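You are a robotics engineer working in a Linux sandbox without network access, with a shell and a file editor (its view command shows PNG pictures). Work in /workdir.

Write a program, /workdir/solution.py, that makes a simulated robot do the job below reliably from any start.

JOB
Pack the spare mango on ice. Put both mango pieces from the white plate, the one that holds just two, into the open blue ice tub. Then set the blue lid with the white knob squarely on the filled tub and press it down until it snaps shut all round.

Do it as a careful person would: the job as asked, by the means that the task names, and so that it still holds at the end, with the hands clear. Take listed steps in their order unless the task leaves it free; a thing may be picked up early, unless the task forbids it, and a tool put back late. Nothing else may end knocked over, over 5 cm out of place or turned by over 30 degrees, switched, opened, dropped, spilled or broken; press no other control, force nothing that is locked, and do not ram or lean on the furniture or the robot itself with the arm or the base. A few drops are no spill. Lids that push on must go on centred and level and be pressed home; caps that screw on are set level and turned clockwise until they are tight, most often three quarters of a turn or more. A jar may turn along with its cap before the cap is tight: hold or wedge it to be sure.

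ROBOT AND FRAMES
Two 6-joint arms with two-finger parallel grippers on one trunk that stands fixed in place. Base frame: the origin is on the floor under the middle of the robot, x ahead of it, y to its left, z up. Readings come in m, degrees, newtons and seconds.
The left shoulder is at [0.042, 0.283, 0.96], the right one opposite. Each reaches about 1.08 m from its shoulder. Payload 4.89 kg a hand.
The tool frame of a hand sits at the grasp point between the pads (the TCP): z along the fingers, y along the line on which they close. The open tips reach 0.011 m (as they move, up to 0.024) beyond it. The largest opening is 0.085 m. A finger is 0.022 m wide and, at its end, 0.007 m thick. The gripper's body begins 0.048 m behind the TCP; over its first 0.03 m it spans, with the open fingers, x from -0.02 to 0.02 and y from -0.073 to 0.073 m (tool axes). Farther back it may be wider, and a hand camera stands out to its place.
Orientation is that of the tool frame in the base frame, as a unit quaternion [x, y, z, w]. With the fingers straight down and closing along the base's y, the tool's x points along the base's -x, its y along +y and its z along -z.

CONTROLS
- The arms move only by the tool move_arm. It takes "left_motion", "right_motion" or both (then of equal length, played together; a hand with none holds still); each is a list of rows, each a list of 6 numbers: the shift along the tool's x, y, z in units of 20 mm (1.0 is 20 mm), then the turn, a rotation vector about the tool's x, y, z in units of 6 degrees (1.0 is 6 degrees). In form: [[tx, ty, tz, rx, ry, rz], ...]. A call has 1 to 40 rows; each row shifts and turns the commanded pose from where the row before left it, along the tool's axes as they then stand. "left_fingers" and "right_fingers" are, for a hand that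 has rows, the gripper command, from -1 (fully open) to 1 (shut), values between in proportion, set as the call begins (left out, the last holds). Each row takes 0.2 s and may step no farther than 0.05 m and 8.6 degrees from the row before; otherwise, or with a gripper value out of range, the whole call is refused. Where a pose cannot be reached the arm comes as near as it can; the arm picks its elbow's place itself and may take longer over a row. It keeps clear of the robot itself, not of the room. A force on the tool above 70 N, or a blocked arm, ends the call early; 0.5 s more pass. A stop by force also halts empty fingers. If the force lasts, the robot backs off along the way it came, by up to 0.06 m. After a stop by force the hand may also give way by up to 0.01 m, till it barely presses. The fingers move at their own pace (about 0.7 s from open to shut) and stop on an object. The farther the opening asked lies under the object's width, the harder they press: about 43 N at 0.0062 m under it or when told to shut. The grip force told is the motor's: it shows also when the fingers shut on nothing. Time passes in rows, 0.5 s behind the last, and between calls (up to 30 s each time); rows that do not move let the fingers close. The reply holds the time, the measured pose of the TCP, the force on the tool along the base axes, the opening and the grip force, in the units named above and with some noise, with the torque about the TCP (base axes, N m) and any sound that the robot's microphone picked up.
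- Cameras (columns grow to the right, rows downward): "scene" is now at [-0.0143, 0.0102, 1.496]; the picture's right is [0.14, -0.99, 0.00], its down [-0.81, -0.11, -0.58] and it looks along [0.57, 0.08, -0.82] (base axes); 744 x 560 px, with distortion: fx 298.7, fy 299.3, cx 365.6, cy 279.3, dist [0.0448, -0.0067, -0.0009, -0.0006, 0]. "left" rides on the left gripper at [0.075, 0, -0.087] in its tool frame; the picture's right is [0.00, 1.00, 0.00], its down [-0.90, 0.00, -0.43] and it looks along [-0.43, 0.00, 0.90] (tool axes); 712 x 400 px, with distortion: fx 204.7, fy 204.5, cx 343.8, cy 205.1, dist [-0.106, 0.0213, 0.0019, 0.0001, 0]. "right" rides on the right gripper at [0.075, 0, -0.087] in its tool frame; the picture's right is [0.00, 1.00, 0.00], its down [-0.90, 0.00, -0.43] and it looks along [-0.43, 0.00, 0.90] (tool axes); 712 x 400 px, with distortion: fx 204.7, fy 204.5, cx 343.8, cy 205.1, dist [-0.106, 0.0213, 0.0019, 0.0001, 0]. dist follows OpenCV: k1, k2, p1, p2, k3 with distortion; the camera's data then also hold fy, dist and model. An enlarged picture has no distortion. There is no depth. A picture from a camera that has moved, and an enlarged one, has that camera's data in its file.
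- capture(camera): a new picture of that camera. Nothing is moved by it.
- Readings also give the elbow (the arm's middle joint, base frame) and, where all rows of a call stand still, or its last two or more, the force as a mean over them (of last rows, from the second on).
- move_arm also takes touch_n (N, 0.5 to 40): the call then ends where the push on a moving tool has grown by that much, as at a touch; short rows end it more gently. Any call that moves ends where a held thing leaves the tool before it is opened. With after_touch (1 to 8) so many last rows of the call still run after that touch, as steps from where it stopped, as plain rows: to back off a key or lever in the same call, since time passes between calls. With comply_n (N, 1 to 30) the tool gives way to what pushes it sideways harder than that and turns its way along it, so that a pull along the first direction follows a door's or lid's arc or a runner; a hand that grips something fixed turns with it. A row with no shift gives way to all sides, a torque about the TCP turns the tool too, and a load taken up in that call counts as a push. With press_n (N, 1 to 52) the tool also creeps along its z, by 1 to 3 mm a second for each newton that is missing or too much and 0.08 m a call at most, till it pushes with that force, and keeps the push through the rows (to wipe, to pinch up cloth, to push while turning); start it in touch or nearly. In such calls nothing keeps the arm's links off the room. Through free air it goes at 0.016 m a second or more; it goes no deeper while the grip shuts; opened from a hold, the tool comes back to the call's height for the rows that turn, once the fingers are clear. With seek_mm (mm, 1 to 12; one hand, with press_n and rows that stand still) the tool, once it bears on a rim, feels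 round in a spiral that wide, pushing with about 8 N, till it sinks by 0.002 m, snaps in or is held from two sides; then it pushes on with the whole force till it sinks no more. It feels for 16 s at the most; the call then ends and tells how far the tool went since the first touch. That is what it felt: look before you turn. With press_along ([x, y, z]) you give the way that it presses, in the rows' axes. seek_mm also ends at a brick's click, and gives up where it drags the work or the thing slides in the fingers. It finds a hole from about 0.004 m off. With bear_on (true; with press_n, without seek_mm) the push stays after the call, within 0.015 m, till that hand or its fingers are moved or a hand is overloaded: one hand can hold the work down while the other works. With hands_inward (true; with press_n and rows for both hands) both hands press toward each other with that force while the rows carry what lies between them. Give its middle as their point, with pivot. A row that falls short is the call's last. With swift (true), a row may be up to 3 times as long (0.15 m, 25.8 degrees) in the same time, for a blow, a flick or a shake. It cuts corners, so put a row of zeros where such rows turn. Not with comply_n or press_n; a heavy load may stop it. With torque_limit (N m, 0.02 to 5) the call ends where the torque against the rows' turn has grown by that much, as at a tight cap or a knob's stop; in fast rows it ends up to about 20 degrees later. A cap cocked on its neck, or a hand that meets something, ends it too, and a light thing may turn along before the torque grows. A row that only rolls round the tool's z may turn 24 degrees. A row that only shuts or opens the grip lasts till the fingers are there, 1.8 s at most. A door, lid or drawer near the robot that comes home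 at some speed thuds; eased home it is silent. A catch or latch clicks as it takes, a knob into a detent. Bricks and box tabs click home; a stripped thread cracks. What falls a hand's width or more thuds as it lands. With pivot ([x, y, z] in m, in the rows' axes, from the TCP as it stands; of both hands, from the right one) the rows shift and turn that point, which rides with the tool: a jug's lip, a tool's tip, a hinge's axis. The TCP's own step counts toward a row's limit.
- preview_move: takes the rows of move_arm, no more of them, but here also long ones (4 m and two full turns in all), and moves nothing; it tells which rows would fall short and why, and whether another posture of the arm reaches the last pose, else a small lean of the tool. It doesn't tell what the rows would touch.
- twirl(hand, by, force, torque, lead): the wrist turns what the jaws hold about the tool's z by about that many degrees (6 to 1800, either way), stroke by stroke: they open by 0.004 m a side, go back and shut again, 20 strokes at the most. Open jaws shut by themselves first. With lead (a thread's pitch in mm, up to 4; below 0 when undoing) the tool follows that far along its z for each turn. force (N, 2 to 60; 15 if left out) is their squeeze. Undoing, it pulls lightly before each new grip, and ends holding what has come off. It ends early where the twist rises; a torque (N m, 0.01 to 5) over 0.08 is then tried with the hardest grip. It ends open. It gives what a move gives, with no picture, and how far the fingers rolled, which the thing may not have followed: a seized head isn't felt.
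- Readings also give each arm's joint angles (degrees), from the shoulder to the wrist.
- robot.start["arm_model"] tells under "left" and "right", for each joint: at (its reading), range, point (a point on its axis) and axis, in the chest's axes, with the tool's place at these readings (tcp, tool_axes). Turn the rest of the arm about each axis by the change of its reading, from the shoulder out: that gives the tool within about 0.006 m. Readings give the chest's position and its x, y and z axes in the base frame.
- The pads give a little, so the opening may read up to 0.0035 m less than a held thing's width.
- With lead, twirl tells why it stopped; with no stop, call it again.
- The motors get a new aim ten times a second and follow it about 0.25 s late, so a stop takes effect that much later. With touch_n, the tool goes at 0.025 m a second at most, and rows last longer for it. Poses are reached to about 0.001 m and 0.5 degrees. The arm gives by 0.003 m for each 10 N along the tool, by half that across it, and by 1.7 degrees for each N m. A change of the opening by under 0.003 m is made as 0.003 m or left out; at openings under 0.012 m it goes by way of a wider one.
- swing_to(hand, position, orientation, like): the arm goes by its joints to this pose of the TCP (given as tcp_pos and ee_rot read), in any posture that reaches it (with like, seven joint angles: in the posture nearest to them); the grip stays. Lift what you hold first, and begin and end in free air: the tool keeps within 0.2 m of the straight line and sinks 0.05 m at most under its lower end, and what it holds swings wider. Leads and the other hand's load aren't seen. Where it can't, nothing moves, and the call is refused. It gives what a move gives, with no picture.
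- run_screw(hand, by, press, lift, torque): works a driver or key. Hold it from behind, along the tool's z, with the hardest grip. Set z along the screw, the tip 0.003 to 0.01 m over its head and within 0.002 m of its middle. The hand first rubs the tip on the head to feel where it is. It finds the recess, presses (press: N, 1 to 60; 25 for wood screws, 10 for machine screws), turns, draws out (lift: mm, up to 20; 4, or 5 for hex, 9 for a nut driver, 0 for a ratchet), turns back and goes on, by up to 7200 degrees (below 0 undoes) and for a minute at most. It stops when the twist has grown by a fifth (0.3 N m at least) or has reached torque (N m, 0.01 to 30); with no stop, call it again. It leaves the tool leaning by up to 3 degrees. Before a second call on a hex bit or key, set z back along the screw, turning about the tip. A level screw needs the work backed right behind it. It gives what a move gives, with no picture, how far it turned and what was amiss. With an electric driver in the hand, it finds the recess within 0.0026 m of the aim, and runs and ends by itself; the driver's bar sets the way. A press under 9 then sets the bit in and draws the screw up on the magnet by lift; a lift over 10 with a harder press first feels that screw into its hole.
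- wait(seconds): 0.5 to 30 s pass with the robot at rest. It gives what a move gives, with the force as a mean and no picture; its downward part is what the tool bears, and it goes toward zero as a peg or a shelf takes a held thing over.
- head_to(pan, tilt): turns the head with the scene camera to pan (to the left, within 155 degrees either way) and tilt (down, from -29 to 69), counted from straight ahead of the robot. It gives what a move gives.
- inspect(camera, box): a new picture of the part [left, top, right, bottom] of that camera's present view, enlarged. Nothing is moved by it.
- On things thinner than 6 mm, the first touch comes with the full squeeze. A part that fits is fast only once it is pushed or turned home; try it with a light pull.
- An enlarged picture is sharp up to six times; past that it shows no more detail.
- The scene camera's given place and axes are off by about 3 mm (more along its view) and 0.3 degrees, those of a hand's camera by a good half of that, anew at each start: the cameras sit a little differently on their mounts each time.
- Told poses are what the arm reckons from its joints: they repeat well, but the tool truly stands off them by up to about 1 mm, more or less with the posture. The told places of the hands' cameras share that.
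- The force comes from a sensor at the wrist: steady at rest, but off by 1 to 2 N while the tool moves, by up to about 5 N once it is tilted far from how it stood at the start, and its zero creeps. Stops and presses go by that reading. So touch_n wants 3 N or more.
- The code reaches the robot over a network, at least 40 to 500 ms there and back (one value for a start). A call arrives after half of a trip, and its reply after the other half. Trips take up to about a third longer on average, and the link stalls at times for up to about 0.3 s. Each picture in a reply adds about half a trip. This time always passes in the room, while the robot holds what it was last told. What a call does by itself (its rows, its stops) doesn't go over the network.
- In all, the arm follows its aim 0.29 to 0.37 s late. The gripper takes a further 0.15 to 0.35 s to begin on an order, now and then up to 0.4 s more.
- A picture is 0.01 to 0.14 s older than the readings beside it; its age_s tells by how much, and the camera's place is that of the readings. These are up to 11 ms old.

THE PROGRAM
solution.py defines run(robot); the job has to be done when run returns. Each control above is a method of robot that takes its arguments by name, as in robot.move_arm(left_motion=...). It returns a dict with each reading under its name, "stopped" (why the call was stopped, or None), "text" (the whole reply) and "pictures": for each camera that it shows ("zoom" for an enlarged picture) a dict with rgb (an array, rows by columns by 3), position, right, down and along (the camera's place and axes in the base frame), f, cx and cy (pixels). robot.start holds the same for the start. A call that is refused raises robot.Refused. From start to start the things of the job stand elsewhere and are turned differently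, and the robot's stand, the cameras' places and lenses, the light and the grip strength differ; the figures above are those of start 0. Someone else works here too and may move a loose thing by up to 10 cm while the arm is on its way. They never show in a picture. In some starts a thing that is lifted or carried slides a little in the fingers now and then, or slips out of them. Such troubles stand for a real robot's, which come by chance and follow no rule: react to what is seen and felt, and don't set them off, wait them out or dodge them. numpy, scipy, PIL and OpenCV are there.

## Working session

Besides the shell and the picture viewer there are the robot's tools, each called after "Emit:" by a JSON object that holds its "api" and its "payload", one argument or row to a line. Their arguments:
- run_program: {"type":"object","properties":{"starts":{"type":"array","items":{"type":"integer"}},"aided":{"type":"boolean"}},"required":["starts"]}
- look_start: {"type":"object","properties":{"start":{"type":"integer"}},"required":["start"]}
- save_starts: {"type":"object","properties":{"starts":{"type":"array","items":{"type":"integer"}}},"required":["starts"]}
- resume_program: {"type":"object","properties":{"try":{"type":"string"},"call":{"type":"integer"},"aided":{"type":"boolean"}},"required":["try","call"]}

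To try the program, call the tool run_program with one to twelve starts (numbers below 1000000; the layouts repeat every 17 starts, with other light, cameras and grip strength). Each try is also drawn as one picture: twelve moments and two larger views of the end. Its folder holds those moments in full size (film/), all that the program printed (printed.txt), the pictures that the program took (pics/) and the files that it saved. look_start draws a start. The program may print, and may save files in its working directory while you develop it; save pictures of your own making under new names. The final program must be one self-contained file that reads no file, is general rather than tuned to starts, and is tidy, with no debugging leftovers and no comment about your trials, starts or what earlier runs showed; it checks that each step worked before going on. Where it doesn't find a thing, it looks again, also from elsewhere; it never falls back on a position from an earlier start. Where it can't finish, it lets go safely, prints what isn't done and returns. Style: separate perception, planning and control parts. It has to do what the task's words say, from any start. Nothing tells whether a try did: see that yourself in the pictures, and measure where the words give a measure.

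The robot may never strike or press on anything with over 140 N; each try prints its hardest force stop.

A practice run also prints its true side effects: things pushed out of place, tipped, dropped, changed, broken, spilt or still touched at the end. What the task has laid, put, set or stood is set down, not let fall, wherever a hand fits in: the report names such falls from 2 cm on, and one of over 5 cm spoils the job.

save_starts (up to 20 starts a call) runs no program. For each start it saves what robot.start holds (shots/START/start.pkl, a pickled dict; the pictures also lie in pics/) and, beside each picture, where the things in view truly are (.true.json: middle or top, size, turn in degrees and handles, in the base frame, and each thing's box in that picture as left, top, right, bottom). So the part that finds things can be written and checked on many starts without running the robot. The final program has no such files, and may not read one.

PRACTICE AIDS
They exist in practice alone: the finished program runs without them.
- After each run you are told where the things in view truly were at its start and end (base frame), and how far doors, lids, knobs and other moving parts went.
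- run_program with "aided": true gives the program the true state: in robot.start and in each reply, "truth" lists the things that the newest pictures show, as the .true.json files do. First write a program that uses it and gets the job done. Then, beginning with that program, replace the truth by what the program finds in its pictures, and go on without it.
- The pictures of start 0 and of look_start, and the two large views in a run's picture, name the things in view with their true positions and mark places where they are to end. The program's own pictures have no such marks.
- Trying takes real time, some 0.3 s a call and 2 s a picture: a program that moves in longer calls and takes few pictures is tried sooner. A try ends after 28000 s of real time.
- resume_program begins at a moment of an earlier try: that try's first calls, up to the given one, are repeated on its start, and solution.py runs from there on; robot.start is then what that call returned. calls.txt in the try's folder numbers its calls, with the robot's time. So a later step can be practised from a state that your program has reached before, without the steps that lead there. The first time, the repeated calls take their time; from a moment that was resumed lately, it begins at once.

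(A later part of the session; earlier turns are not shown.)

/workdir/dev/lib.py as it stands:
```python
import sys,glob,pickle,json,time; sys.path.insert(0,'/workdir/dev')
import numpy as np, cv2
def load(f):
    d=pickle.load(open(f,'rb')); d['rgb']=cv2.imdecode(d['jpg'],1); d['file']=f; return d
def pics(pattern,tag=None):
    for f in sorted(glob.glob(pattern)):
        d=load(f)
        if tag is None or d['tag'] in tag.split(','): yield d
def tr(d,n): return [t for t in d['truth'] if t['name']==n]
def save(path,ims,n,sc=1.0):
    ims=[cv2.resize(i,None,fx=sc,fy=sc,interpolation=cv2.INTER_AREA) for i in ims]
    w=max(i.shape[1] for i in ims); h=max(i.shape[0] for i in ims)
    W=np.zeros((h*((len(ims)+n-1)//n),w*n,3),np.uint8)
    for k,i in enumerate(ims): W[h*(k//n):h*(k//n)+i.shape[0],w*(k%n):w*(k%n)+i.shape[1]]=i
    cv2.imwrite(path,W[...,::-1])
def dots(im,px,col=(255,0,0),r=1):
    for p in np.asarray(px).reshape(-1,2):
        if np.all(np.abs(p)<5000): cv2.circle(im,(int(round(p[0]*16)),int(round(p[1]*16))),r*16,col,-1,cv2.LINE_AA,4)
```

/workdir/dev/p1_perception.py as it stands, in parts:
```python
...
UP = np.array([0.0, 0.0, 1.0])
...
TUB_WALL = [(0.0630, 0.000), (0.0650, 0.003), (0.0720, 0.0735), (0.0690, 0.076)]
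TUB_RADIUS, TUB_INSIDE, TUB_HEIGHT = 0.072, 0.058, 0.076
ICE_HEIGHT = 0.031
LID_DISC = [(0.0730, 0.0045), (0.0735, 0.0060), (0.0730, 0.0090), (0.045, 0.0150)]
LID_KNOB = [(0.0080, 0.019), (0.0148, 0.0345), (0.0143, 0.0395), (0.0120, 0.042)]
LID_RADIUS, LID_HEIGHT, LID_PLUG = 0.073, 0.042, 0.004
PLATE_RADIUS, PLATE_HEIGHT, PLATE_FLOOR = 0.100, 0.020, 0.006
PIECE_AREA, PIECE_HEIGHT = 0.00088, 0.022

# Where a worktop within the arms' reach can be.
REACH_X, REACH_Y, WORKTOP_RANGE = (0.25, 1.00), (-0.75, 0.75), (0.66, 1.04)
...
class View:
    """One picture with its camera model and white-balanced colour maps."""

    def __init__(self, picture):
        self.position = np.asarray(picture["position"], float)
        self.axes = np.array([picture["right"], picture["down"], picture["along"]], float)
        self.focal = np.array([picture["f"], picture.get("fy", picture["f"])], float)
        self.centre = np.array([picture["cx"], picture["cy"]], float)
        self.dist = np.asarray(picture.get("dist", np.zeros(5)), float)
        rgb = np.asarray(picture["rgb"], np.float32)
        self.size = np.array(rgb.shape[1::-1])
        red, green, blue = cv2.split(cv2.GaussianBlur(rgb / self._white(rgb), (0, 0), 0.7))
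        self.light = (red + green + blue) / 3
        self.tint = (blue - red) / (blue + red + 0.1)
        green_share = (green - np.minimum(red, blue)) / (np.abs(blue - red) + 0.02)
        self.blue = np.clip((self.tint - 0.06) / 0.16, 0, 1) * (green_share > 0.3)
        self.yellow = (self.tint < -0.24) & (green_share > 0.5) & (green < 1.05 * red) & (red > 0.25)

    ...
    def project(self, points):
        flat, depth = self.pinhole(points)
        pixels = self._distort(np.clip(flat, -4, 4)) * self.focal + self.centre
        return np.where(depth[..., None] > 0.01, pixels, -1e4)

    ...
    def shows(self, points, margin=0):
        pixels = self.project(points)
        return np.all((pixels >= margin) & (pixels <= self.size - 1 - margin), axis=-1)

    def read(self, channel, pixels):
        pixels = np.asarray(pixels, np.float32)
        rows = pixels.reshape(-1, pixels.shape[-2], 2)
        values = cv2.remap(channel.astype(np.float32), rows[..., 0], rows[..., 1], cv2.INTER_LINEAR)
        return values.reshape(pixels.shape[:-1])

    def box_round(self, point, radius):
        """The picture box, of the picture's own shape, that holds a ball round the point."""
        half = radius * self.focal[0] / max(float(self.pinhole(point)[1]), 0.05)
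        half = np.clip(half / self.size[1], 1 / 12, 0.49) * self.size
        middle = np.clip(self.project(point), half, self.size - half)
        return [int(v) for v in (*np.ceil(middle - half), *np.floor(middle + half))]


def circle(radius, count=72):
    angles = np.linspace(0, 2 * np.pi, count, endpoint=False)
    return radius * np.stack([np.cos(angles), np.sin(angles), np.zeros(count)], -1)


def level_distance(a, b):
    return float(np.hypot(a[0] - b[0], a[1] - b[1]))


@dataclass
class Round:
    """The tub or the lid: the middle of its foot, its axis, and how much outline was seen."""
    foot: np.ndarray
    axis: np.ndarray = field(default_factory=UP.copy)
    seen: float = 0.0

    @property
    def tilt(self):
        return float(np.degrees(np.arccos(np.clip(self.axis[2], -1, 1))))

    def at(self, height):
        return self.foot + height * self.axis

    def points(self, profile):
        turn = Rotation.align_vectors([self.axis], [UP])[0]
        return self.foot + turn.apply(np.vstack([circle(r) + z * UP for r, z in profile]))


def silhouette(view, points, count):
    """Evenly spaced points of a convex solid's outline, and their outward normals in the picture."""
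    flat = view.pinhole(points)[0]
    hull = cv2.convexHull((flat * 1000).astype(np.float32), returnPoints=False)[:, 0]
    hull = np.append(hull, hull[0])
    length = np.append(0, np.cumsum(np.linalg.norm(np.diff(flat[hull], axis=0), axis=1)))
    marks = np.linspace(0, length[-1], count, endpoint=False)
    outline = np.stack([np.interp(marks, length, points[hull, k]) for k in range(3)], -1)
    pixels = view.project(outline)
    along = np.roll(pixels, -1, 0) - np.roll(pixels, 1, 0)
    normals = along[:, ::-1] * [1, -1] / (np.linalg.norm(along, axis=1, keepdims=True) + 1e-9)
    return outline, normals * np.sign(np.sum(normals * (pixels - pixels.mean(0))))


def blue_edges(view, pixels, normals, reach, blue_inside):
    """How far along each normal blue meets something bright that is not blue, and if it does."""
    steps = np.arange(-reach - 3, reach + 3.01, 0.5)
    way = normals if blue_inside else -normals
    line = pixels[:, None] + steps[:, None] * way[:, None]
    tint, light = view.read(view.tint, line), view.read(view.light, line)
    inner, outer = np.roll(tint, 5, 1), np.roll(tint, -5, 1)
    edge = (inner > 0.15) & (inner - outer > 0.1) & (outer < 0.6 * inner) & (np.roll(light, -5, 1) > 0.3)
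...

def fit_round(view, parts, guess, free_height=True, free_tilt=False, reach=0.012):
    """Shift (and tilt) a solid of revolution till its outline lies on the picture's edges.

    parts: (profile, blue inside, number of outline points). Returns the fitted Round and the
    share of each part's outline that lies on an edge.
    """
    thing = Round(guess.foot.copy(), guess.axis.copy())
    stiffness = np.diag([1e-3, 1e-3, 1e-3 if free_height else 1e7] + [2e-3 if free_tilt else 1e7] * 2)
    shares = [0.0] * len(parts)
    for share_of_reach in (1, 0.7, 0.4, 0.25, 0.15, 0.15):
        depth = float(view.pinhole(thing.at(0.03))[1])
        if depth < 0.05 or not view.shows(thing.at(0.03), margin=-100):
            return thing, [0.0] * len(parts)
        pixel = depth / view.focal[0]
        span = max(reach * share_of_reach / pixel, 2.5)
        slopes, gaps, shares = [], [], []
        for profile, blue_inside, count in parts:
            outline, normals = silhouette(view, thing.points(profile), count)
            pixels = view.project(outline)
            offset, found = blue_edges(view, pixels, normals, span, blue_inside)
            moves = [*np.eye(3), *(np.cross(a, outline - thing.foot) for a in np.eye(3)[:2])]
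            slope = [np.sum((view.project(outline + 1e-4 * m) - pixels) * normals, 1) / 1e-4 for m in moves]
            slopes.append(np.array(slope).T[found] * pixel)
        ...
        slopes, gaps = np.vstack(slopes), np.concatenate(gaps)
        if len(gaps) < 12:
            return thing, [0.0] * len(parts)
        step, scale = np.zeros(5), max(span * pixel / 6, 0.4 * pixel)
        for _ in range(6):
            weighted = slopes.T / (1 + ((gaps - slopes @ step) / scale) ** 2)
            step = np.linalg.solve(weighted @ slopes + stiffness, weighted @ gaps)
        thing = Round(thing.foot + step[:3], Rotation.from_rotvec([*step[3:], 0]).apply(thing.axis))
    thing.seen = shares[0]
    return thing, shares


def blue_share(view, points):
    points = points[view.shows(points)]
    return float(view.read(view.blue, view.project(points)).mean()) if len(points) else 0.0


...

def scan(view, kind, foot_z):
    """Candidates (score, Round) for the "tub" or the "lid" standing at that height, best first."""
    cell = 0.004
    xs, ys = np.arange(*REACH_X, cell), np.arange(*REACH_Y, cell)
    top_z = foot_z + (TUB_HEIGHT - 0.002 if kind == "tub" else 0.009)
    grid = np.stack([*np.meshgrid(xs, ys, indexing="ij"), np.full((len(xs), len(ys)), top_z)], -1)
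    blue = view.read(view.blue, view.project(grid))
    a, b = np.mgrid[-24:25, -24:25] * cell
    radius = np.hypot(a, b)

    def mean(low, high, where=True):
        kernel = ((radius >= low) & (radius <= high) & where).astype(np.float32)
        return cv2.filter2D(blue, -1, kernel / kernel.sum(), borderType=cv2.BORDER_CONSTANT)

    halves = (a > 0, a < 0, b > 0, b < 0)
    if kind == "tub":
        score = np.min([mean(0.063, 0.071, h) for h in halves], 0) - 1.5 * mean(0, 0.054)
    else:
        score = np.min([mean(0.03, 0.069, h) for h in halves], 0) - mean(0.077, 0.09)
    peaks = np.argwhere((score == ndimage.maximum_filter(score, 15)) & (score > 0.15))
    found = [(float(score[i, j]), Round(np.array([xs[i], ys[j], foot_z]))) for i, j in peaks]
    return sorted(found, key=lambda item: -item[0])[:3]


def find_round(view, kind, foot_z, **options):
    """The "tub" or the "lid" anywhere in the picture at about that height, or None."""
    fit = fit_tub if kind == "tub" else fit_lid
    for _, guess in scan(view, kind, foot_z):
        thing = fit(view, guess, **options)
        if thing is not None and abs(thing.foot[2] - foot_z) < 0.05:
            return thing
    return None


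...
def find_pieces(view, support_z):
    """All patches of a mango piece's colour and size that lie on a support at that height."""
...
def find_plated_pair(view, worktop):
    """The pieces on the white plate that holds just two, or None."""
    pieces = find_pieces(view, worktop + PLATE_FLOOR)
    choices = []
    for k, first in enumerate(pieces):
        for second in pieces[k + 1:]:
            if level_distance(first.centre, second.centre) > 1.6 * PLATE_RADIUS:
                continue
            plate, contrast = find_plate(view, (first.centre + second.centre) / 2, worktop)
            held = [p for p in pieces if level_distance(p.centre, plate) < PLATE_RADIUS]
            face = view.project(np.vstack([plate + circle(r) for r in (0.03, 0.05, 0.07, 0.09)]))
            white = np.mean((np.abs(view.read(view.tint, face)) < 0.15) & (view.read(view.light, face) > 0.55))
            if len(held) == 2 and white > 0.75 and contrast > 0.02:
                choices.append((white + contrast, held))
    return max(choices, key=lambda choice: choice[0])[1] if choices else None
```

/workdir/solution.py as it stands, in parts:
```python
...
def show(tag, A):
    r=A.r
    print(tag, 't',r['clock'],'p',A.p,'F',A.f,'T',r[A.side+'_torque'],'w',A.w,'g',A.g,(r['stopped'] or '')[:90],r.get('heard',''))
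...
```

```bash
cd /workdir; python3 - <<'E'
s=open('dev/p1_perception.py').read()
s=s.replace('''    def __init__(self, picture):
        self.position''','''    def __init__(self, picture, camera):
        self.camera = camera
        self.position''')
a=s.index('    def box_round'); b=s.index('def circle')
s=s[:a]+'''    def box_round(self, points):
        """A box of the picture's own shape that holds the points with some room to spare."""
        pixels = self.project(points)
        low, high = pixels.min(0), pixels.max(0)
        half = np.clip(0.62 * np.max((high - low) / self.size), 1 / 12, 0.49) * self.size
        middle = np.clip((low + high) / 2, half, self.size - half)
        return [int(v) for v in (*np.ceil(middle - half), *np.floor(middle + half))]


'''+s[b:]
s=s.replace('''@dataclass
class Round:''','''def lean_to(axis):
    """The least rotation that takes the vertical to this axis."""
    hinge = np.cross(UP, axis)
    sine = np.linalg.norm(hinge)
    return Rotation.from_rotvec(hinge * np.arctan2(sine, axis[2]) / max(sine, 1e-9))


@dataclass
class Round:''')
s=s.replace('''        turn = Rotation.align_vectors([self.axis], [UP])[0]
        return self.foot + turn.apply(np.vstack([circle(r) + z * UP for r, z in profile]))''','''        return self.foot + lean_to(self.axis).apply(np.vstack([circle(r) + z * UP for r, z in profile]))''')
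s=s.replace("(score > 0.15))","(score > 0.1))")
a=s.index('def blue_share'); b=s.index('def scan')
s=s[:a]+'''def share_of(view, channel, points):
    """The mean of a colour map over those of the points that are in the picture."""
    points = points[view.shows(points)]
    return float(view.read(channel, view.project(points)).mean()) if len(points) else 0.0


def fit_tub(view, guess, covered=False):
    """The tub near the guess, or None. Under the lid only its sides and foot show."""
    tub, (share,) = fit_round(view, [(TUB_WALL, True, 140)], Round(guess.foot), free_height=not covered)
    if covered:
        return tub if share >= 0.25 else None
    hollow = share_of(view, view.blue, circle(0.045) + tub.at(TUB_HEIGHT)) < 0.3
    return tub if share >= 0.5 and hollow else None


def fit_lid(view, guess):
    """The lid near the guess, knob up, or None."""
    parts = [(LID_DISC, True, 120), (LID_KNOB, False, 40)]
    for _ in range(2):
        guess, (disc, knob) = fit_round(view, parts, guess, free_tilt=True)
    return guess if disc >= 0.45 and knob >= 0.3 else None


'''+s[b:]
s=s.replace('''def fit_round(view, parts, guess, free_height=True, free_tilt=False, reach=0.012):''','''def fit_round(view, parts, guess, free_height=True, free_tilt=False):''')
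s=s.replace('''    for share_of_reach in (1, 0.7, 0.4, 0.25, 0.15, 0.15):''','''    for reach in (0.012, 0.008, 0.005, 0.003, 0.002, 0.002):''').replace("reach * share_of_reach / pixel","reach / pixel")
s=s.replace("    thing.seen = shares[0]\n","").replace("    seen: float = 0.0\n","").replace('''the middle of its foot, its axis, and how much outline was seen."""''','''the middle of its foot, and its axis."""''')
a=s.index('def find_round'); b=s.index('@dataclass\nclass Piece')
s=s[:a]+'''def find_tub(view, worktop, last=None):
    """The open tub, where it last was or anywhere else on the worktop, or None."""
    for guess in ([last] if last else []) + [guess for _, guess in scan(view, "tub", worktop)]:
        tub = fit_tub(view, guess)
        if tub is not None and abs(tub.foot[2] - worktop) < 0.04:
            return tub
    return None


def find_lid(view, worktop):
    """The lid, on the worktop, on the tub or in between, or None."""
    candidates = [c for z in np.linspace(0, TUB_HEIGHT, 4) for c in scan(view, "lid", worktop + z)]
    for _, guess in sorted(candidates, key=lambda item: -item[0])[:5]:
        lid = fit_lid(view, guess)
        if lid is not None and -0.03 < lid.foot[2] - worktop < TUB_HEIGHT + 0.04:
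            return lid
    return None


def find_worktop(view):
    """The height at which the open tub and the lid best show their known sizes, or None."""
    heights = np.arange(*WORKTOP_RANGE, 0.025)
    scores = [sum(max([s for s, _ in scan(view, kind, z)], default=0) for kind in ("tub", "lid"))
              for z in heights]
    for k in np.argsort(scores)[::-1][:3]:
        tub = find_tub(view, heights[k])
        if tub is not None:
            return float(tub.foot[2])
    return None


'''+s[b:]
s=s.replace('''            white = np.mean((np.abs''','''            white = np.mean((np.abs''')
s+='''

@dataclass
class Layout:
    """Where the job's things were last seen."""
    worktop: float
    tub: Round
    lid: Round
    loose: list      # the plate's pieces that are not in the tub yet
    foreign: list    # other mango pieces, which are to be left alone


def read_layout(view):
    """All the job's things from one picture, or None."""
    worktop = find_worktop(view)
    if worktop is None:
        return None
    tub, lid, pair = find_tub(view, worktop), find_lid(view, worktop), find_plated_pair(view, worktop)
    if tub is None or lid is None or pair is None:
        return None
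    foreign = [piece for piece in find_pieces(view, worktop + PLATE_FLOOR)
               if all(level_distance(piece.centre, ours.centre) > 0.01 for ours in pair)]
    return Layout(worktop, tub, lid, pair, foreign)


def find_loose_pieces(view, layout):
    """The plate's pieces outside the tub, wherever they have been moved or dropped."""
    def apart(piece, others):
        return min((level_distance(piece.centre, other.centre) for other in others), default=np.inf)

    return [piece for piece in find_pieces(view, layout.worktop + PLATE_FLOOR)
            if level_distance(piece.centre, layout.tub.foot) > TUB_RADIUS
            and apart(piece, layout.loose) < min(apart(piece, layout.foreign), STRAY)]


def find_packed_pieces(view, tub):
    """The pieces that lie in the tub."""
    return [piece for piece in find_pieces(view, tub.foot[2] + ICE_HEIGHT)
            if level_distance(piece.centre, tub.foot) < TUB_INSIDE]


def yellow_across_jaws(view, position, turn, width):
    """How much of the best line from pad to pad is mango-coloured, from 0 to 1."""
    across = np.linspace(-0.4, 0.4, 15) * width
    lines = [np.array([[x, y, z] for y in across])
             for x in (-0.008, 0, 0.008) for z in (-0.005, 0.005, 0.015, 0.025)]
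    return max(share_of(view, view.yellow, position + turn.apply(line)) for line in lines)
'''
s=s.replace('''# Where a worktop within''','''STRAY = 0.30    # how far a piece may turn up from where it last lay

# Where a worktop within''').replace("PIECE_AREA, PIECE_HEIGHT = 0.00088, 0.022\n\nSTRAY","PIECE_AREA, PIECE_HEIGHT = 0.00088, 0.022\nSTRAY")
open('dev/p1_perception.py','w').write(s)
E
cat > dev/p2_planning.py <<'E'


# ======================================================================================
# Planning
# ======================================================================================

PAD_HALF, FINGER_THICK, FULL_OPENING = 0.011, 0.012, 0.085
TIP_LEAD = 0.021                  # how far the fingertips reach beyond the TCP
ROW_TURN, MAX_ROWS = 7.0, 40

# Heights of the TCP above the worktop.
PARK_HEIGHT, LOOK_HEIGHT = 0.33, 0.19
PIECE_HANG = TIP_LEAD + 0.006     # from the TCP down to a held piece's underside
KNOB_GRIP = 0.045                 # from the TCP down to the held lid's foot
CARRY_GAP = 0.018                 # room between a carried thing and the tub's rim


def above(point, z):
    return np.array([point[0], point[1], z])


def hand_turn(yaw=0.0, axis=UP):
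    """Fingers pointing down the axis. At yaw 0 they close along y, the camera toward the robot."""
    return lean_to(axis) * Rotation.from_euler("z", yaw, degrees=True) * Rotation.from_quat([0, 1, 0, 0])


def plan_rows(start, start_turn, goal, goal_turn, step):
    """Rows of move_arm for a straight line with an even turn."""
    swing = (start_turn.inv() * goal_turn).as_rotvec(degrees=True)
    count = int(np.ceil(max(np.linalg.norm(goal - start) / step, np.linalg.norm(swing) / ROW_TURN, 1)))
    rows = []
    for k in range(min(count, MAX_ROWS)):
        turn = start_turn * Rotation.from_rotvec(swing * k / count, degrees=True)
        rows.append([*(turn.inv().apply(goal - start) / count / 0.02).tolist(), *(swing / count / 6).tolist()])
    return rows


def side_for(point, tub):
    """The arm that serves a point: the one on its side of the tub."""
    return "left" if point[1] > tub.foot[1] else "right"


def park_place(side, z):
    return np.array([0.40, 0.45 if side == "left" else -0.45, z])


def jaw_frame(points, middle, yaw):
    """Level coordinates of points about a hand: along its pads, and across its jaws."""
    return (np.asarray(points)[:, :2] - middle[:2]) @ Rotation.from_euler("z", yaw, degrees=True).as_matrix()[:2, :2]


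def room_round(points, half_sizes):
    """The least distance of jaw-frame points from a centred box; below zero if one is inside."""
    beyond = np.abs(points) - half_sizes
    return float(np.min(np.linalg.norm(np.maximum(beyond, 0), axis=1) + np.minimum(beyond.max(1), 0)))


@dataclass
class Grasp:
    point: np.ndarray
    yaw: float
    width: float
    opening: float


def plan_grasp(piece, neighbours, tub, yaw_now):
    """Jaws across the piece where it is narrowest, with the fingers clear of what is near."""
    choices = []
    for yaw in range(-110, 111, 2):
        local = jaw_frame(piece.outline, piece.centre, yaw)
        under_pads = local[np.abs(local[:, 0]) <= PAD_HALF, 1]
        width = float(np.ptp(under_pads))
        along, across = hand_turn(yaw).apply([[-1, 0, 0], [0, 1, 0]])
        point = piece.centre + across * (under_pads.min() + under_pads.max()) / 2
        for play, bother in ((0.020, 0.0), (0.012, 0.002)):
            half = (width + play) / 2
            rooms = [room_round(jaw_frame([tub.foot], point, yaw), [0.02, half + 0.04]) - TUB_RADIUS]
            rooms += [room_round(jaw_frame(other.outline, point, yaw), [PAD_HALF, half + FINGER_THICK])
                      for other in neighbours]
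            faces_away = along[:2] @ (tub.foot - point)[:2] < 0
            cost = width + bother + 0.0006 * faces_away + 2e-6 * abs(yaw - yaw_now)
            if min(rooms) > 0.003 and width + play < FULL_OPENING:
                choices.append((cost, Grasp(point, yaw, width, width + play)))
    return min(choices, key=lambda choice: choice[0])[1] if choices else None


def plan_spot(packed, tub):
    """Where to lay a piece, as an offset from the tub's middle, and the hand's yaw there."""
    choices = []
    for radius in (0.024, 0.031):
        for angle in range(0, 360, 10):
            offset = radius * np.array([np.cos(np.radians(angle)), np.sin(np.radians(angle)), 0])
            yaw = (angle + 90) % 180 - 90
            room = 0.004
            for piece in packed:
                local = jaw_frame(piece.outline, tub.foot + offset, yaw)
                room = min(room, room_round(local, [0.021, 0.015]),
                           room_round(local, [PAD_HALF, 0.02 + FINGER_THICK]))
            choices.append((0.5 * radius - room + 2e-5 * abs(yaw) + 0.01 * offset[0], offset, yaw))
    return min(choices, key=lambda choice: choice[0])[1:]


def plan_lid_pose(position, turn, lid, foot):
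    """The hand's pose that brings the lid it holds, level, to that place."""
    levelling = lean_to(lid.axis if lid.tilt > 1.0 else UP).inv()
    return foot + levelling.apply(position - lid.foot), levelling * turn


def is_seated(lid, tub):
    """Whether the lid lies on the tub centred and level, its plug inside the rim."""
    sits = abs(lid.foot[2] - tub.foot[2] - (TUB_HEIGHT - LID_PLUG)) < 0.008
    return sits and lid.tilt < 1.8 and level_distance(lid.foot, tub.foot) < 0.005
E
cat > dev/p3_control.py <<'E'


# ======================================================================================
# Control
# ======================================================================================

TRIES = 6
FAST, GENTLE, CREEP = 0.035, 0.015, 0.002     # m a row
TOUCH = 4.0                                   # N
STILL = [[0.0] * 6]
HEAD_POSES = [(0, 50), (25, 50), (-25, 50), (0, 35), (0, 66)]


class Unfinished(Exception):
    """The job cannot go on; the message says why."""


class Arm:
    """One arm with its gripper, and its latest readings."""

    def __init__(self, robot, side):
        self.robot, self.side = robot, side
        self.sounds = []
        self.taken_from = None    # the hand's pose where it picked up what it may still hold
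        self._note(robot.start)

    def _note(self, reply):
        self.position = np.array(reply[f"{self.side}_tcp_pos"], float)
        self.turn = Rotation.from_quat(reply[f"{self.side}_ee_rot"])
        self.opening = reply[f"{self.side}_grip_width"]
        self.grip = reply[f"{self.side}_grip_force"]
        self.stopped = reply.get("stopped")
        if reply.get("heard"):
            self.sounds.append(str(reply["heard"]))

    def _play(self, rows, opening=None, **options):
        options[f"{self.side}_motion"] = rows
        if opening is not None:
            options[f"{self.side}_fingers"] = float(np.clip(1 - 2 * opening / FULL_OPENING, -1, 1))
        self._note(self.robot.move_arm(**options))

    @property
    def yaw(self):
        back = self.turn.apply([-1, 0, 0])
        return float(np.degrees(np.arctan2(back[1], back[0])))

    def move(self, position, turn=None, step=FAST, opening=None, **options):
        """Go straight to a pose. Returns False if a touch or a slip ended the move early."""
        turn = self.turn if turn is None else turn
        for _ in range(5):
            self._play(plan_rows(self.position, self.turn, position, turn, step), opening, **options)
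            if self.stopped:
                return False
            off = np.linalg.norm(position - self.position)
            if off < 0.0015 and (self.turn.inv() * turn).magnitude() < np.radians(1.5):
                return True
            opening = None
        if off > 0.005:
            raise Unfinished(f"the {self.side} arm does not reach {np.round(position, 2)}")
        return True

    def rise(self, z, step=FAST):
        return self.position[2] > z - 0.002 or self.move(above(self.position, z), step=step)

    def travel(self, position, turn, opening=None):
        """Go up first, then across to a pose in free air."""
        for _ in range(2):
            if self.rise(position[2]) and self.move(position, turn, opening=opening):
                return
        raise Unfinished(f"the {self.side} arm was stopped: {self.stopped}")

    def feel_down(self, z):
        """Creep straight down, to z at most. Returns whether something was touched."""
        return not self.move(above(self.position, z), step=CREEP, touch_n=TOUCH)

    def set_opening(self, opening):
        self._play(STILL, opening)

    def pinch(self, width):
        """Close on a soft thing by small steps till the pads just bear on it.

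        The jaws make no change under 3 mm, so each step starts from a wider opening.
        """
        asked = width + 0.004
        for _ in range(30):
            self.set_opening(asked)
            lag = self.opening - asked
            if self.grip > 2.2 or lag > 0.0011:
                asked += 0.0004
            elif self.grip >= 0.8:
                return True
            elif asked < width - 0.006:
                break
            else:
                asked -= 0.00025 if self.grip > 0.3 else 0.0005
            self.set_opening(asked + 0.004)
        return False

    def press(self, force):
        """Press along the fingers with that force; returns the TCP's height under it."""
        self._play(STILL * 3, press_n=force)
        return self.position[2]

    def let_go(self):
        self.set_opening(self.opening + 0.008)
        self.taken_from = None


class Job:
    """The steps of the job, each checked before the next begins."""

    def __init__(self, robot):
        self.robot = robot
        self.arms = {side: Arm(robot, side) for side in ("left", "right")}
        self.layout = None

    # ---- Looking

    def look(self, camera):
        return View(self.robot.capture(camera=camera)["pictures"][camera], camera)

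    def zoom(self, view, points):
        reply = self.robot.inspect(camera=view.camera, box=view.box_round(points))
        return View(reply["pictures"]["zoom"], view.camera)

    def other_views(self):
        """The scene as it is, then with the hands aside and the head turned, then from the hands."""
        yield self.look("scene")
        free = [arm for arm in self.arms.values() if arm.taken_from is None]
        for arm in free:
            self.park(arm)
        for pan, tilt in HEAD_POSES:
            self.robot.head_to(pan=pan, tilt=tilt)
            yield self.look("scene")
        self.robot.head_to(pan=HEAD_POSES[0][0], tilt=HEAD_POSES[0][1])
        for arm in free:
            home = arm.position
            for share in (0.7, 0.2):
                arm.travel(home * [1.25, share, 1], hand_turn())
                yield self.look(arm.side)
            self.park(arm)

    def search(self, name, find):
        """Look from one place after another till find(view) gives something."""
        for view in self.other_views():
            found = find(view)
            if found:
                return found
        raise Unfinished(f"{name} could not be found")

    def survey(self):
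        first = View(self.robot.start["pictures"]["scene"], "scene")
        self.layout = read_layout(first) or self.search("the plate, the tub or the lid", read_layout)

    def look_down_on(self, arm, name, thing, find):
        """Bring the hand over the tub or the lid, following it if it has moved. Returns it and the view."""
        for _ in range(TRIES):
            arm.travel(above(thing.foot, self.layout.worktop + LOOK_HEIGHT), hand_turn(), FULL_OPENING)
            view = self.look(arm.side)
            thing = find(view) or self.search(name, find)
            if level_distance(thing.foot, arm.position) < 0.02:
                return thing, view
        raise Unfinished(f"{name} does not stay in view")

    def measure_tub(self, view, tub):
        """The tub from an enlarged picture, and that picture."""
        close = self.zoom(view, tub.points(TUB_WALL))
        return fit_tub(close, tub), close

    def measure_lid(self, view, lid):
        return fit_lid(self.zoom(view, lid.points(LID_DISC + LID_KNOB)), lid)

    def find_tub(self, view):
        return find_tub(view, self.layout.worktop, self.layout.tub)

    def find_lid(self, view):
        return find_lid(view, self.layout.worktop)

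    def find_loose(self, view):
        return find_loose_pieces(view, self.layout)

    # ---- Arms

    def park(self, arm):
        z = self.layout.worktop + PARK_HEIGHT if self.layout else arm.position[2]
        arm.travel(park_place(arm.side, z), hand_turn(), FULL_OPENING)

    def take_arm(self, point):
        """The arm for a thing at that point, with the other one out of its way."""
        side = side_for(point, self.layout.tub)
        self.park(self.arms["right" if side == "left" else "left"])
        return self.arms[side]

    def withdraw(self):
        """Set down whatever is still held where it was taken, and take both hands away."""
        for arm in self.arms.values():
            if arm.taken_from is not None:
                position, turn = arm.taken_from
                carry_z = max(position[2], self.layout.worktop + TUB_HEIGHT + CARRY_GAP + KNOB_GRIP)
                arm.travel(above(position, carry_z), turn)
                arm.feel_down(position[2] - 0.005)
                arm.let_go()
        if self.layout:
            for arm in sorted(self.arms.values(), key=lambda arm: arm.position[2]):
                self.park(arm)

    # ---- The mango pieces

    def pack_pieces(self):
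        arm = self.take_arm(self.layout.loose[0].centre)
        for _ in range(2 * TRIES):
            packed = self.look_into_tub(arm)
            if len(packed) >= 2:
                return
            if self.pick_piece(arm):
                self.place_piece(arm, *plan_spot(packed, self.layout.tub))
        raise Unfinished("the pieces would not stay in the fingers")

    def look_into_tub(self, arm):
        """Measure the tub, and with it the worktop's height; returns the pieces in it."""
        for _ in range(TRIES):
            self.layout.tub, view = self.look_down_on(arm, "the open tub", self.layout.tub, self.find_tub)
            tub, close = self.measure_tub(view, self.layout.tub)
            if tub is not None:
                self.layout.tub, self.layout.worktop = tub, tub.foot[2]
                return find_packed_pieces(close, tub)
        raise Unfinished("the inside of the tub could not be seen")

    def aim_at_piece(self, arm):
        """Bring the hand over the loose piece nearest to the tub; returns the grasp for it."""
        layout = self.layout

        def nearest(pieces, point):
            return min(pieces, key=lambda piece: level_distance(piece.centre, point))

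        point, yaw = nearest(layout.loose, layout.tub.foot).centre, 0.0
        for _ in range(TRIES):
            arm.travel(above(point, layout.worktop + LOOK_HEIGHT), hand_turn(yaw))
            view = self.look(arm.side)
            layout.loose = self.find_loose(view) or self.search("a mango piece", self.find_loose)
            piece = nearest(layout.loose, point)
            neighbours = [other for other in layout.loose if other is not piece]
            aimed = level_distance(piece.centre, arm.position) < 0.015
            if aimed:
                close = self.find_loose(self.zoom(view, piece.centre + circle(0.035)))
                piece = nearest(close or [piece], piece.centre)
            grasp = plan_grasp(piece, neighbours, layout.tub, arm.yaw)
            if grasp is None:
                raise Unfinished("a mango piece lies where the fingers do not fit")
            if aimed and abs(grasp.yaw - arm.yaw) < 12:
                return grasp
            point, yaw = grasp.point, grasp.yaw
        raise Unfinished("the hand could not be aimed at a mango piece")

    def piece_in_jaws(self, arm, width):
        return yellow_across_jaws(self.look(arm.side), arm.position, arm.turn, width)

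    def pick_piece(self, arm):
        """Take up one piece. Returns whether the hand holds it."""
        for _ in range(TRIES):
            grasp = self.aim_at_piece(arm)
            touch_z = self.layout.worktop + PLATE_FLOOR + TIP_LEAD
            arm.move(above(grasp.point, touch_z + PIECE_HEIGHT + 0.012), hand_turn(grasp.yaw),
                     opening=grasp.opening)
            seen = self.find_loose(self.look(arm.side))
            if not any(level_distance(piece.centre, grasp.point) < 0.008 for piece in seen):
                continue
            arm.feel_down(touch_z - PLATE_FLOOR - 0.008)
            if arm.position[2] > touch_z + 0.012:
                continue
            arm.move(arm.position + (PIECE_HANG - TIP_LEAD) * UP)
            if self.piece_in_jaws(arm, grasp.width) > 0.5 and arm.pinch(grasp.width):
                arm.taken_from = arm.position, arm.turn
                return self.carry_piece(arm, arm.position, arm.turn)
            arm.set_opening(grasp.opening)
        return False

    def carry_piece(self, arm, point, turn):
        """Move the piece over a point, high enough for the rim. Returns whether it is still held."""
        z = self.layout.worktop + TUB_HEIGHT + CARRY_GAP + PIECE_HANG
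        for _ in range(2):
            arrived = arm.move(above(point, z), turn, step=GENTLE)
            if self.piece_in_jaws(arm, arm.opening) < 0.6:
                arm.let_go()
                return False
            if arrived:
                return True
        raise Unfinished(f"the {arm.side} arm was stopped: {arm.stopped}")

    def place_piece(self, arm, offset, yaw):
        """Lay the held piece on the ice, at that offset from the tub's middle."""
        layout = self.layout
        for _ in range(TRIES):
            aim = layout.tub
            if not self.carry_piece(arm, aim.foot + offset, hand_turn(yaw)):
                return
            layout.tub = self.find_tub(self.look(arm.side)) or self.search("the open tub", self.find_tub)
            if level_distance(layout.tub.foot, aim.foot) > 0.004:
                continue
            ice_z = layout.worktop + ICE_HEIGHT + PIECE_HANG
            arm.feel_down(ice_z - 0.002)
            if arm.position[2] < ice_z + 0.025:
                arm.let_go()
                arm.rise(layout.worktop + LOOK_HEIGHT, GENTLE)
                return
        raise Unfinished("a mango piece could not be lowered into the tub")

    # ---- The lid

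    def close_tub(self):
        layout = self.layout
        arm = self.take_arm(layout.lid.foot)
        for _ in range(TRIES):
            layout.lid, view = self.look_down_on(arm, "the lid", layout.lid, self.find_lid)
            layout.lid = self.measure_lid(view, layout.lid) or layout.lid
            if self.lid_is_on():
                if self.press_lid(arm):
                    return
            elif self.pick_lid(arm):
                self.place_lid(arm)
        raise Unfinished("the lid did not snap shut")

    def lid_is_on(self):
        """Whether the lid sits squarely on the tub, as seen from the side by the scene camera."""
        layout = self.layout
        expected = Round(above(layout.lid.foot, layout.worktop))
        if not is_seated(layout.lid, expected):
            return False
        close = self.zoom(self.look("scene"), np.vstack([expected.points(TUB_WALL), layout.lid.points(LID_KNOB)]))
        lid = fit_lid(close, layout.lid)
        tub = lid and fit_tub(close, Round(lid.at(LID_PLUG - TUB_HEIGHT)), covered=True)
        if not tub:
            return level_distance(layout.lid.foot, layout.tub.foot) < 0.008
        return is_seated(lid, tub)

    def reach_knob(self, arm, opening):
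        """Bring the fingertips just over the knob. Returns whether the lid is still there."""
        lid = self.layout.lid
        arm.move(lid.at(LID_HEIGHT + TIP_LEAD + 0.015), hand_turn(axis=lid.axis if lid.tilt > 3 else UP),
                 opening=opening)
        now = fit_lid(self.look(arm.side), lid)
        return now is not None and level_distance(now.foot, lid.foot) < 0.004

    def holds_knob(self, arm):
        return abs(arm.opening - 2 * LID_KNOB[1][0]) < 0.006

    def pick_lid(self, arm):
        """Take the lid by its knob. Returns whether the hand holds it."""
        if not self.reach_knob(arm, 0.06):
            return False
        if arm.move(self.layout.lid.at(KNOB_GRIP), step=0.004, touch_n=TOUCH):
            arm.set_opening(0.0)
            if self.holds_knob(arm):
                arm.taken_from = arm.position, arm.turn
                return True
            arm.set_opening(0.06)
        return False

    def carry_lid(self, arm, position, turn):
        """Move the held lid to a pose. Returns whether it is still held."""
        arm.move(position, turn, step=GENTLE)
        if arm.stopped:
            arm.set_opening(0.0)
        if not self.holds_knob(arm):
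            self.layout.lid = Round(above(arm.position, self.layout.worktop))
            arm.let_go()
        return arm.taken_from is not None

    def held_lid(self, arm, view):
        guess = Round(arm.position + arm.turn.apply([0, 0, KNOB_GRIP]), arm.turn.apply([0, 0, -1]))
        return self.measure_lid(view, guess)

    def tub_from_head(self):
        """The tub as the scene camera sees it, or None."""
        view = self.look("scene")
        return fit_tub(self.zoom(view, self.layout.tub.points(TUB_WALL)), self.layout.tub, covered=True)

    def place_lid(self, arm):
        """Set the held lid on the tub, both measured by the hand's own camera."""
        layout = self.layout
        carry_z = layout.worktop + TUB_HEIGHT + CARRY_GAP + KNOB_GRIP
        beside = np.array([0, 0.15 if arm.side == "left" else -0.15, 0])
        for _ in range(TRIES):
            if not (self.carry_lid(arm, above(arm.position, carry_z), arm.turn)
                    and self.carry_lid(arm, above(layout.tub.foot + beside, carry_z), hand_turn())):
                return
            view = self.look(arm.side)
            layout.tub = self.find_tub(view) or self.search("the open tub", self.find_tub)
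            if level_distance(layout.tub.foot + beside, arm.position) > 0.025:
                continue
            before = self.tub_from_head()
            tub, _ = self.measure_tub(view, layout.tub)
            if tub is None:
                continue
            layout.tub, seat = tub, tub.at(TUB_HEIGHT - LID_PLUG)
            if not self.carry_lid(arm, above(seat, carry_z), arm.turn):
                return
            lid = self.held_lid(arm, self.look(arm.side))
            after = self.tub_from_head()
            if lid is None or (before and not (after and level_distance(before.foot, after.foot) < 0.005)):
                continue
            position, turn = plan_lid_pose(arm.position, arm.turn, lid, seat)
            if not self.carry_lid(arm, position + 0.014 * UP, turn):
                return
            if arm.feel_down(position[2] - 0.005):
                layout.lid = Round(seat)
                arm.let_go()
                return
        raise Unfinished("the lid could not be set on the tub")

    def press_lid(self, arm):
        """Press the knob with the shut fingertips, harder and harder till the lid snaps."""
        if not self.reach_knob(arm, 0.0):
            return False
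        if not arm.feel_down(self.layout.lid.at(LID_HEIGHT)[2] + TIP_LEAD - 0.008):
            return False
        before = arm.press(8)
        for force in (20, 30, 40, 52):
            arm.press(force)
            if any("snap" in sound for sound in arm.sounds):
                return True
        return before - arm.press(8) > 0.0007


def run(robot):
    job = Job(robot)
    steps = [("finding the plate, the tub and the lid", job.survey),
             ("putting both mango pieces in the tub", job.pack_pieces),
             ("pressing the lid shut on the tub", job.close_tub)]
    try:
        while steps:
            steps[0][1]()
            steps.pop(0)
        print("Both mango pieces are in the tub and its lid is snapped shut.")
    except (Unfinished, robot.Refused) as trouble:
        print(f"Stopped: {trouble}. Not done: {'; '.join(name for name, _ in steps)}.")
    try:
        job.withdraw()
    except (Unfinished, robot.Refused) as trouble:
        print(f"Not done: taking the hands away ({trouble}).")
E
cat > dev/proxy.py <<'E'


# ---- development wrapper: logs readings and true changes (never part of the final program)
import sys as _sys, pickle as _pickle, traceback as _tb
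class _Proxy:
    NAMES = ('mango piece', 'ice tub lid', 'ice tub', 'side plate')
    def __init__(s, robot):
        s._r = robot; s.start = robot.start; s.Refused = robot.Refused; s.n = 0; s.known = []; s.clock = 0
        s.f = open('log.txt', 'w')
        s.note('start', {}, robot.start)
    def note(s, name, kw, r):
        st = [f.name for f in _tb.extract_stack() if f.name not in ('f', 'note', '_play', 'run', '<module>', '__init__', 'look', 'zoom')]
        k = max([i for i, n in enumerate(st) if n in ('survey', 'pack_pieces', 'close_tub', 'withdraw')] + [len(st) - 1] * (name == 'start'))
        tag = '.'.join(st[k + 1:]) or st[k] if st else ''
        line = '#%d %s %s' % (s.n, tag, name if name != 'move_arm' else '')
        if name in ('capture', 'inspect'): line += ' ' + kw['camera']
        if name in ('move_arm', 'wait'):
            s.clock = r['clock']
            for side in ('left', 'right'):
                if side + '_motion' in kw:
                    line += '%s t%.1f p%s F%s w%.1f g%.1f' % (side[0], r['clock'], r[side+'_tcp_pos'], r[side+'_ft_force'], r[side+'_grip_width']*1000, r[side+'_grip_force'])
                    if side + '_fingers' in kw: line += ' ask%.2f' % ((1 - kw[side+'_fingers']) * 42.5)
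        if r.get('stopped'): line += ' STOP ' + r['stopped'][:70]
        if r.get('heard'): line += ' HEARD ' + str(r['heard'])
        tr = [t for t in r.get('truth', []) if 'size' in t and t['centre'][2] < 1.08]
        for t in tr:
            if t['name'] not in s.NAMES or t['centre'][1] > 0.45 or t['centre'][0] > 0.9: continue
            if not any(k['name'] == t['name'] and np.linalg.norm(np.subtract(k['centre'], t['centre'])) < 0.0015 and abs(k['tilt']-t['tilt']) < 2 and abs(k['yaw']-t['yaw']) < 3 for k in s.known):
                line += ' [%s %s y%d t%d]' % (t['name'].split()[-1], t['centre'], t['yaw'], t['tilt'])
        names = {t['name'] for t in tr}
        s.known = tr + [k for k in s.known if k['name'] not in names or k['name'] == 'mango piece'][:12]
        print(line, file=s.f, flush=True)
        for c, p in r.get('pictures', {}).items():
            d = {k: v for k, v in p.items() if k != 'rgb'}
            d['jpg'] = cv2.imencode('.png', p['rgb'])[1]; d['truth'] = tr; d['call'] = s.n; d['camera'] = kw.get('camera', c); d['kind'] = c
            d['tag'] = tag; d['last'] = getattr(s, 'last', None)
            with open('pic_%03d_%s.pkl' % (s.n, c), 'wb') as f: _pickle.dump(d, f)
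        if 'left_tcp_pos' in r: s.last = {k: v for k, v in r.items() if k.startswith(('left_', 'right_'))}
    def __getattr__(s, name):
        def f(**kw):
            r = getattr(s._r, name)(**kw); s.n += 1; s.note(name, kw, r); return r
        return f
_run = run
def run(robot):
    p = _Proxy(robot)
    _run(p)
    print('calls', p.n, 'clock', p.clock)
E
cat > dev/build.sh <<'E'
#!/bin/bash
cd /workdir
cat dev/p1_perception.py dev/p2_planning.py dev/p3_control.py > dev/final.py
if [ "$1" = final ]; then cp dev/final.py solution.py; else cat dev/final.py dev/proxy.py > solution.py; fi
python3 -c "import solution" && rm -rf __pycache__ && wc -l solution.py
E
chmod +x dev/build.sh; dev/build.sh
cat > dev/ev2.py <<'E'
from lib import *
from final import *
np.set_printoptions(precision=1,suppress=True)
for s in sorted(int(x.split('/')[1]) for x in glob.glob('shots/*')):
    d=pickle.load(open(f'shots/{s}/start.pkl','rb'))
    T=[t for c in ('scene','left','right') for t in json.load(open(f'shots/{s}/pics/000_{c}.true.json'))['things']]
    tr=lambda n:[np.array(t['centre']) for t in T if t['name']==n]
    t0=time.time(); L=read_layout(View(d['pictures']['scene'],'scene')); t1=time.time()-t0
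    if L is None: print(s,'NONE'); continue
    print(s,'z%.3f %.1fs'%(L.worktop,t1),(L.tub.foot-tr('ice tub')[0])[:2]*1000,(L.lid.foot-tr('ice tub lid')[0]+[0,0,.021])*1000,'%.1f'%L.lid.tilt,[round(min(level_distance(p.centre,m) for m in tr('mango piece'))*1000) for p in L.loose],[np.round(p.centre*100) for p in L.foreign])
E
python3 dev/ev2.py
```

```text
1009 solution.py
0 z0.844 1.1s [3.5 2.1] [  5.    0.4 -11.5] 0.3 [7, 4] []
1 z0.846 1.1s [2.3 7.8] [ 5.1  6.4 -6.5] 0.2 [12, 9] []
2 z0.854 1.1s [-5.   3.4] [-1.4  2.4 -3.9] 0.6 [7, 7] []
3 z0.853 1.0s [2.4 3. ] [2.8 2.5 0.8] 0.4 [4, 7] []
4 z0.853 1.0s [2.8 4.4] [2.1 3.5 0.5] 0.5 [8, 6] []
5 z0.851 0.9s [0.7 5.1] [ 1.1  4.9 -1.6] 0.5 [9, 7] []
6 z0.857 1.0s [3.  0.7] [ 6.  -0.3  1.7] 0.7 [6, 3] []
7 z0.848 1.1s [-1.6 -0.6] [-3.5 -1.4 -3.3] 0.4 [3, 1] []
8 z0.852 1.0s [ 4.4 -1.6] [ 6.1 -2.9  0.3] 0.1 [3, 5] []
9 z0.845 1.0s [2.8 5.1] [ 2.4  4.7 -7.6] 0.5 [7, 9] []
10 z0.849 1.0s [-5.4  1.5] [-4.6 -0.1 -5.2] 0.7 [7, 6] []
11 z0.852 1.0s [6.4 0.4] [ 7.4 -3.7 -1.3] 0.2 [6, 9] []
12 z0.854 0.9s [ 5.5 -1.2] [ 8.1 -3.1 -1. ] 0.2 [5, 5] []
13 z0.850 0.9s [ 7.6 -1.6] [11.1 -3.4 -4.5] 0.1 [8, 6] []
14 z0.852 0.9s [3.3 1.5] [ 4.3  0.2 -1.8] 0.4 [6, 4] []
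15 z0.845 0.9s [11.2 -2.2] [13.4 -4.3 -9. ] 0.4 [11, 12] []
16 z0.847 1.0s [-2.4  1.1] [-3.1  0.2 -4.2] 0.6 [5, 4] []
```

Emit:
{"api": "run_program", "payload": {
  "starts": [7,8,9],
  "aided": true
}}

```text
start 7: the program crashed; ended at 0 s after 0 calls; force stops 0; side effects: none; picture: runs/012_start7/film.png
truly, at the start (base frame, m): mango piece middle [0.608, 0.152, 0.867], turned -91.0 degrees; ice tub middle [0.577, -0.043, 0.888], turned 129.0 degrees; mango piece middle [0.61, 0.21, 0.867], turned -90.0 degrees; side plate middle [0.61, 0.18, 0.86], turned -90.0 degrees; ice tub lid middle [0.61, -0.25, 0.871], turned -90.0 degrees
truly, at the end (base frame, m): mango piece middle [0.608, 0.152, 0.867], turned -91.0 degrees; ice tub middle [0.577, -0.043, 0.888], turned 129.0 degrees; mango piece middle [0.61, 0.21, 0.867], turned -90.0 degrees; side plate middle [0.61, 0.18, 0.86], turned -90.0 degrees; ice tub lid middle [0.61, -0.25, 0.871], turned -90.0 degrees
Traceback (most recent call last):
  File "solution.py", line 1007, in run
    p = _Proxy(robot)
  File "solution.py", line 972, in __init__
    s.note('start', {}, robot.start)
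    ~~~~~~^^^^^^^^^^^^^^^^^^^^^^^^^^
  File "solution.py", line 999, in note
    with open('pic_%03d_%s.pkl' % (s.n, c), 'wb') as f: _pickle.dump(d, f)
                                                        ~~~~~~~~~~~~^^^^^^
AttributeError: Can't get local object '_Proxy.__getattr__.<locals>.f'

start 8: the program crashed; ended at 0 s after 0 calls; force stops 0; side effects: none; picture: runs/012_start8/film.png
truly, at the start (base frame, m): mango piece middle [0.608, 0.151, 0.867], turned -91.0 degrees; ice tub middle [0.546, -0.054, 0.888], turned -24.0 degrees; mango piece middle [0.61, 0.21, 0.867], turned -90.0 degrees; ice tub lid middle [0.61, -0.25, 0.871], turned -90.0 degrees; drinking glass middle [0.775, -0.15, 0.912], turned -70.0 degrees; drinking glass middle [0.79, -0.27, 0.912], turned -50.0 degrees; side plate middle [0.61, 0.18, 0.86], turned -90.0 degrees; drinking glass middle [0.8, -0.4, 0.912], turned -30.0 degrees; drinking glass middle [0.785, -0.03, 0.912], turned -90.0 degrees
truly, at the end (base frame, m): mango piece middle [0.608, 0.151, 0.867], turned -91.0 degrees; ice tub middle [0.546, -0.054, 0.888], turned -24.0 degrees; mango piece middle [0.61, 0.21, 0.867], turned -90.0 degrees; ice tub lid middle [0.61, -0.25, 0.871], turned -90.0 degrees; drinking glass middle [0.775, -0.15, 0.912], turned -70.0 degrees; drinking glass middle [0.79, -0.27, 0.912], turned -50.0 degrees; side plate middle [0.61, 0.18, 0.86], turned -90.0 degrees; drinking glass middle [0.8, -0.4, 0.912], turned -30.0 degrees; drinking glass middle [0.785, -0.03, 0.912], turned -90.0 degrees
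Traceback (most recent call last):
  File "solution.py", line 1007, in run
    p = _Proxy(robot)
  File "solution.py", line 972, in __init__
    s.note('start', {}, robot.start)
    ~~~~~~^^^^^^^^^^^^^^^^^^^^^^^^^^
  File "solution.py", line 999, in note
    with open('pic_%03d_%s.pkl' % (s.n, c), 'wb') as f: _pickle.dump(d, f)
                                                        ~~~~~~~~~~~~^^^^^^
AttributeError: Can't get local object '_Proxy.__getattr__.<locals>.f'

start 9: the program crashed; ended at 0 s after 0 calls; force stops 0; side effects: none; picture: runs/012_start9/film.png
truly, at the start (base frame, m): mango piece middle [0.608, 0.101, 0.867], turned -91.0 degrees; ice tub middle [0.58, -0.121, 0.888], turned -107.0 degrees; mango piece middle [0.61, 0.16, 0.867], turned -90.0 degrees; side plate middle [0.61, 0.13, 0.86], turned -90.0 degrees; ice cube middle [0.61, -0.098, 0.87], turned 37.0 degrees; ice tub lid middle [0.61, -0.3, 0.871], turned -90.0 degrees; tea strainer middle [0.785, 0.075, 0.874], turned 78.0 degrees; drinking glass middle [0.79, -0.32, 0.912], turned -50.0 degrees; drinking glass middle [0.775, -0.2, 0.912], turned -70.0 degrees
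truly, at the end (base frame, m): mango piece middle [0.608, 0.101, 0.867], turned -91.0 degrees; ice tub middle [0.58, -0.121, 0.888], turned -107.0 degrees; mango piece middle [0.61, 0.16, 0.867], turned -90.0 degrees; side plate middle [0.61, 0.13, 0.86], turned -90.0 degrees; ice cube middle [0.61, -0.098, 0.87], turned 37.0 degrees; ice tub lid middle [0.61, -0.3, 0.871], turned -90.0 degrees; tea strainer middle [0.785, 0.075, 0.874], turned 78.0 degrees; drinking glass middle [0.79, -0.32, 0.912], turned -50.0 degrees; drinking glass middle [0.775, -0.2, 0.912], turned -70.0 degrees
Traceback (most recent call last):
  File "solution.py", line 1007, in run
    p = _Proxy(robot)
  File "solution.py", line 972, in __init__
    s.note('start', {}, robot.start)
    ~~~~~~^^^^^^^^^^^^^^^^^^^^^^^^^^
  File "solution.py", line 999, in note
    with open('pic_%03d_%s.pkl' % (s.n, c), 'wb') as f: _pickle.dump(d, f)
                                                        ~~~~~~~~~~~~^^^^^^
AttributeError: Can't get local object '_Proxy.__getattr__.<locals>.f'
```

```bash
cd /workdir; sed -i "s/s.known = \[\]; s.clock = 0/s.known = []; s.clock = 0; s.last = None/; s/getattr(s, 'last', None)/s.last/" dev/proxy.py; dev/build.sh; rm -rf runs/012_*
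```

```text
1009 solution.py
```

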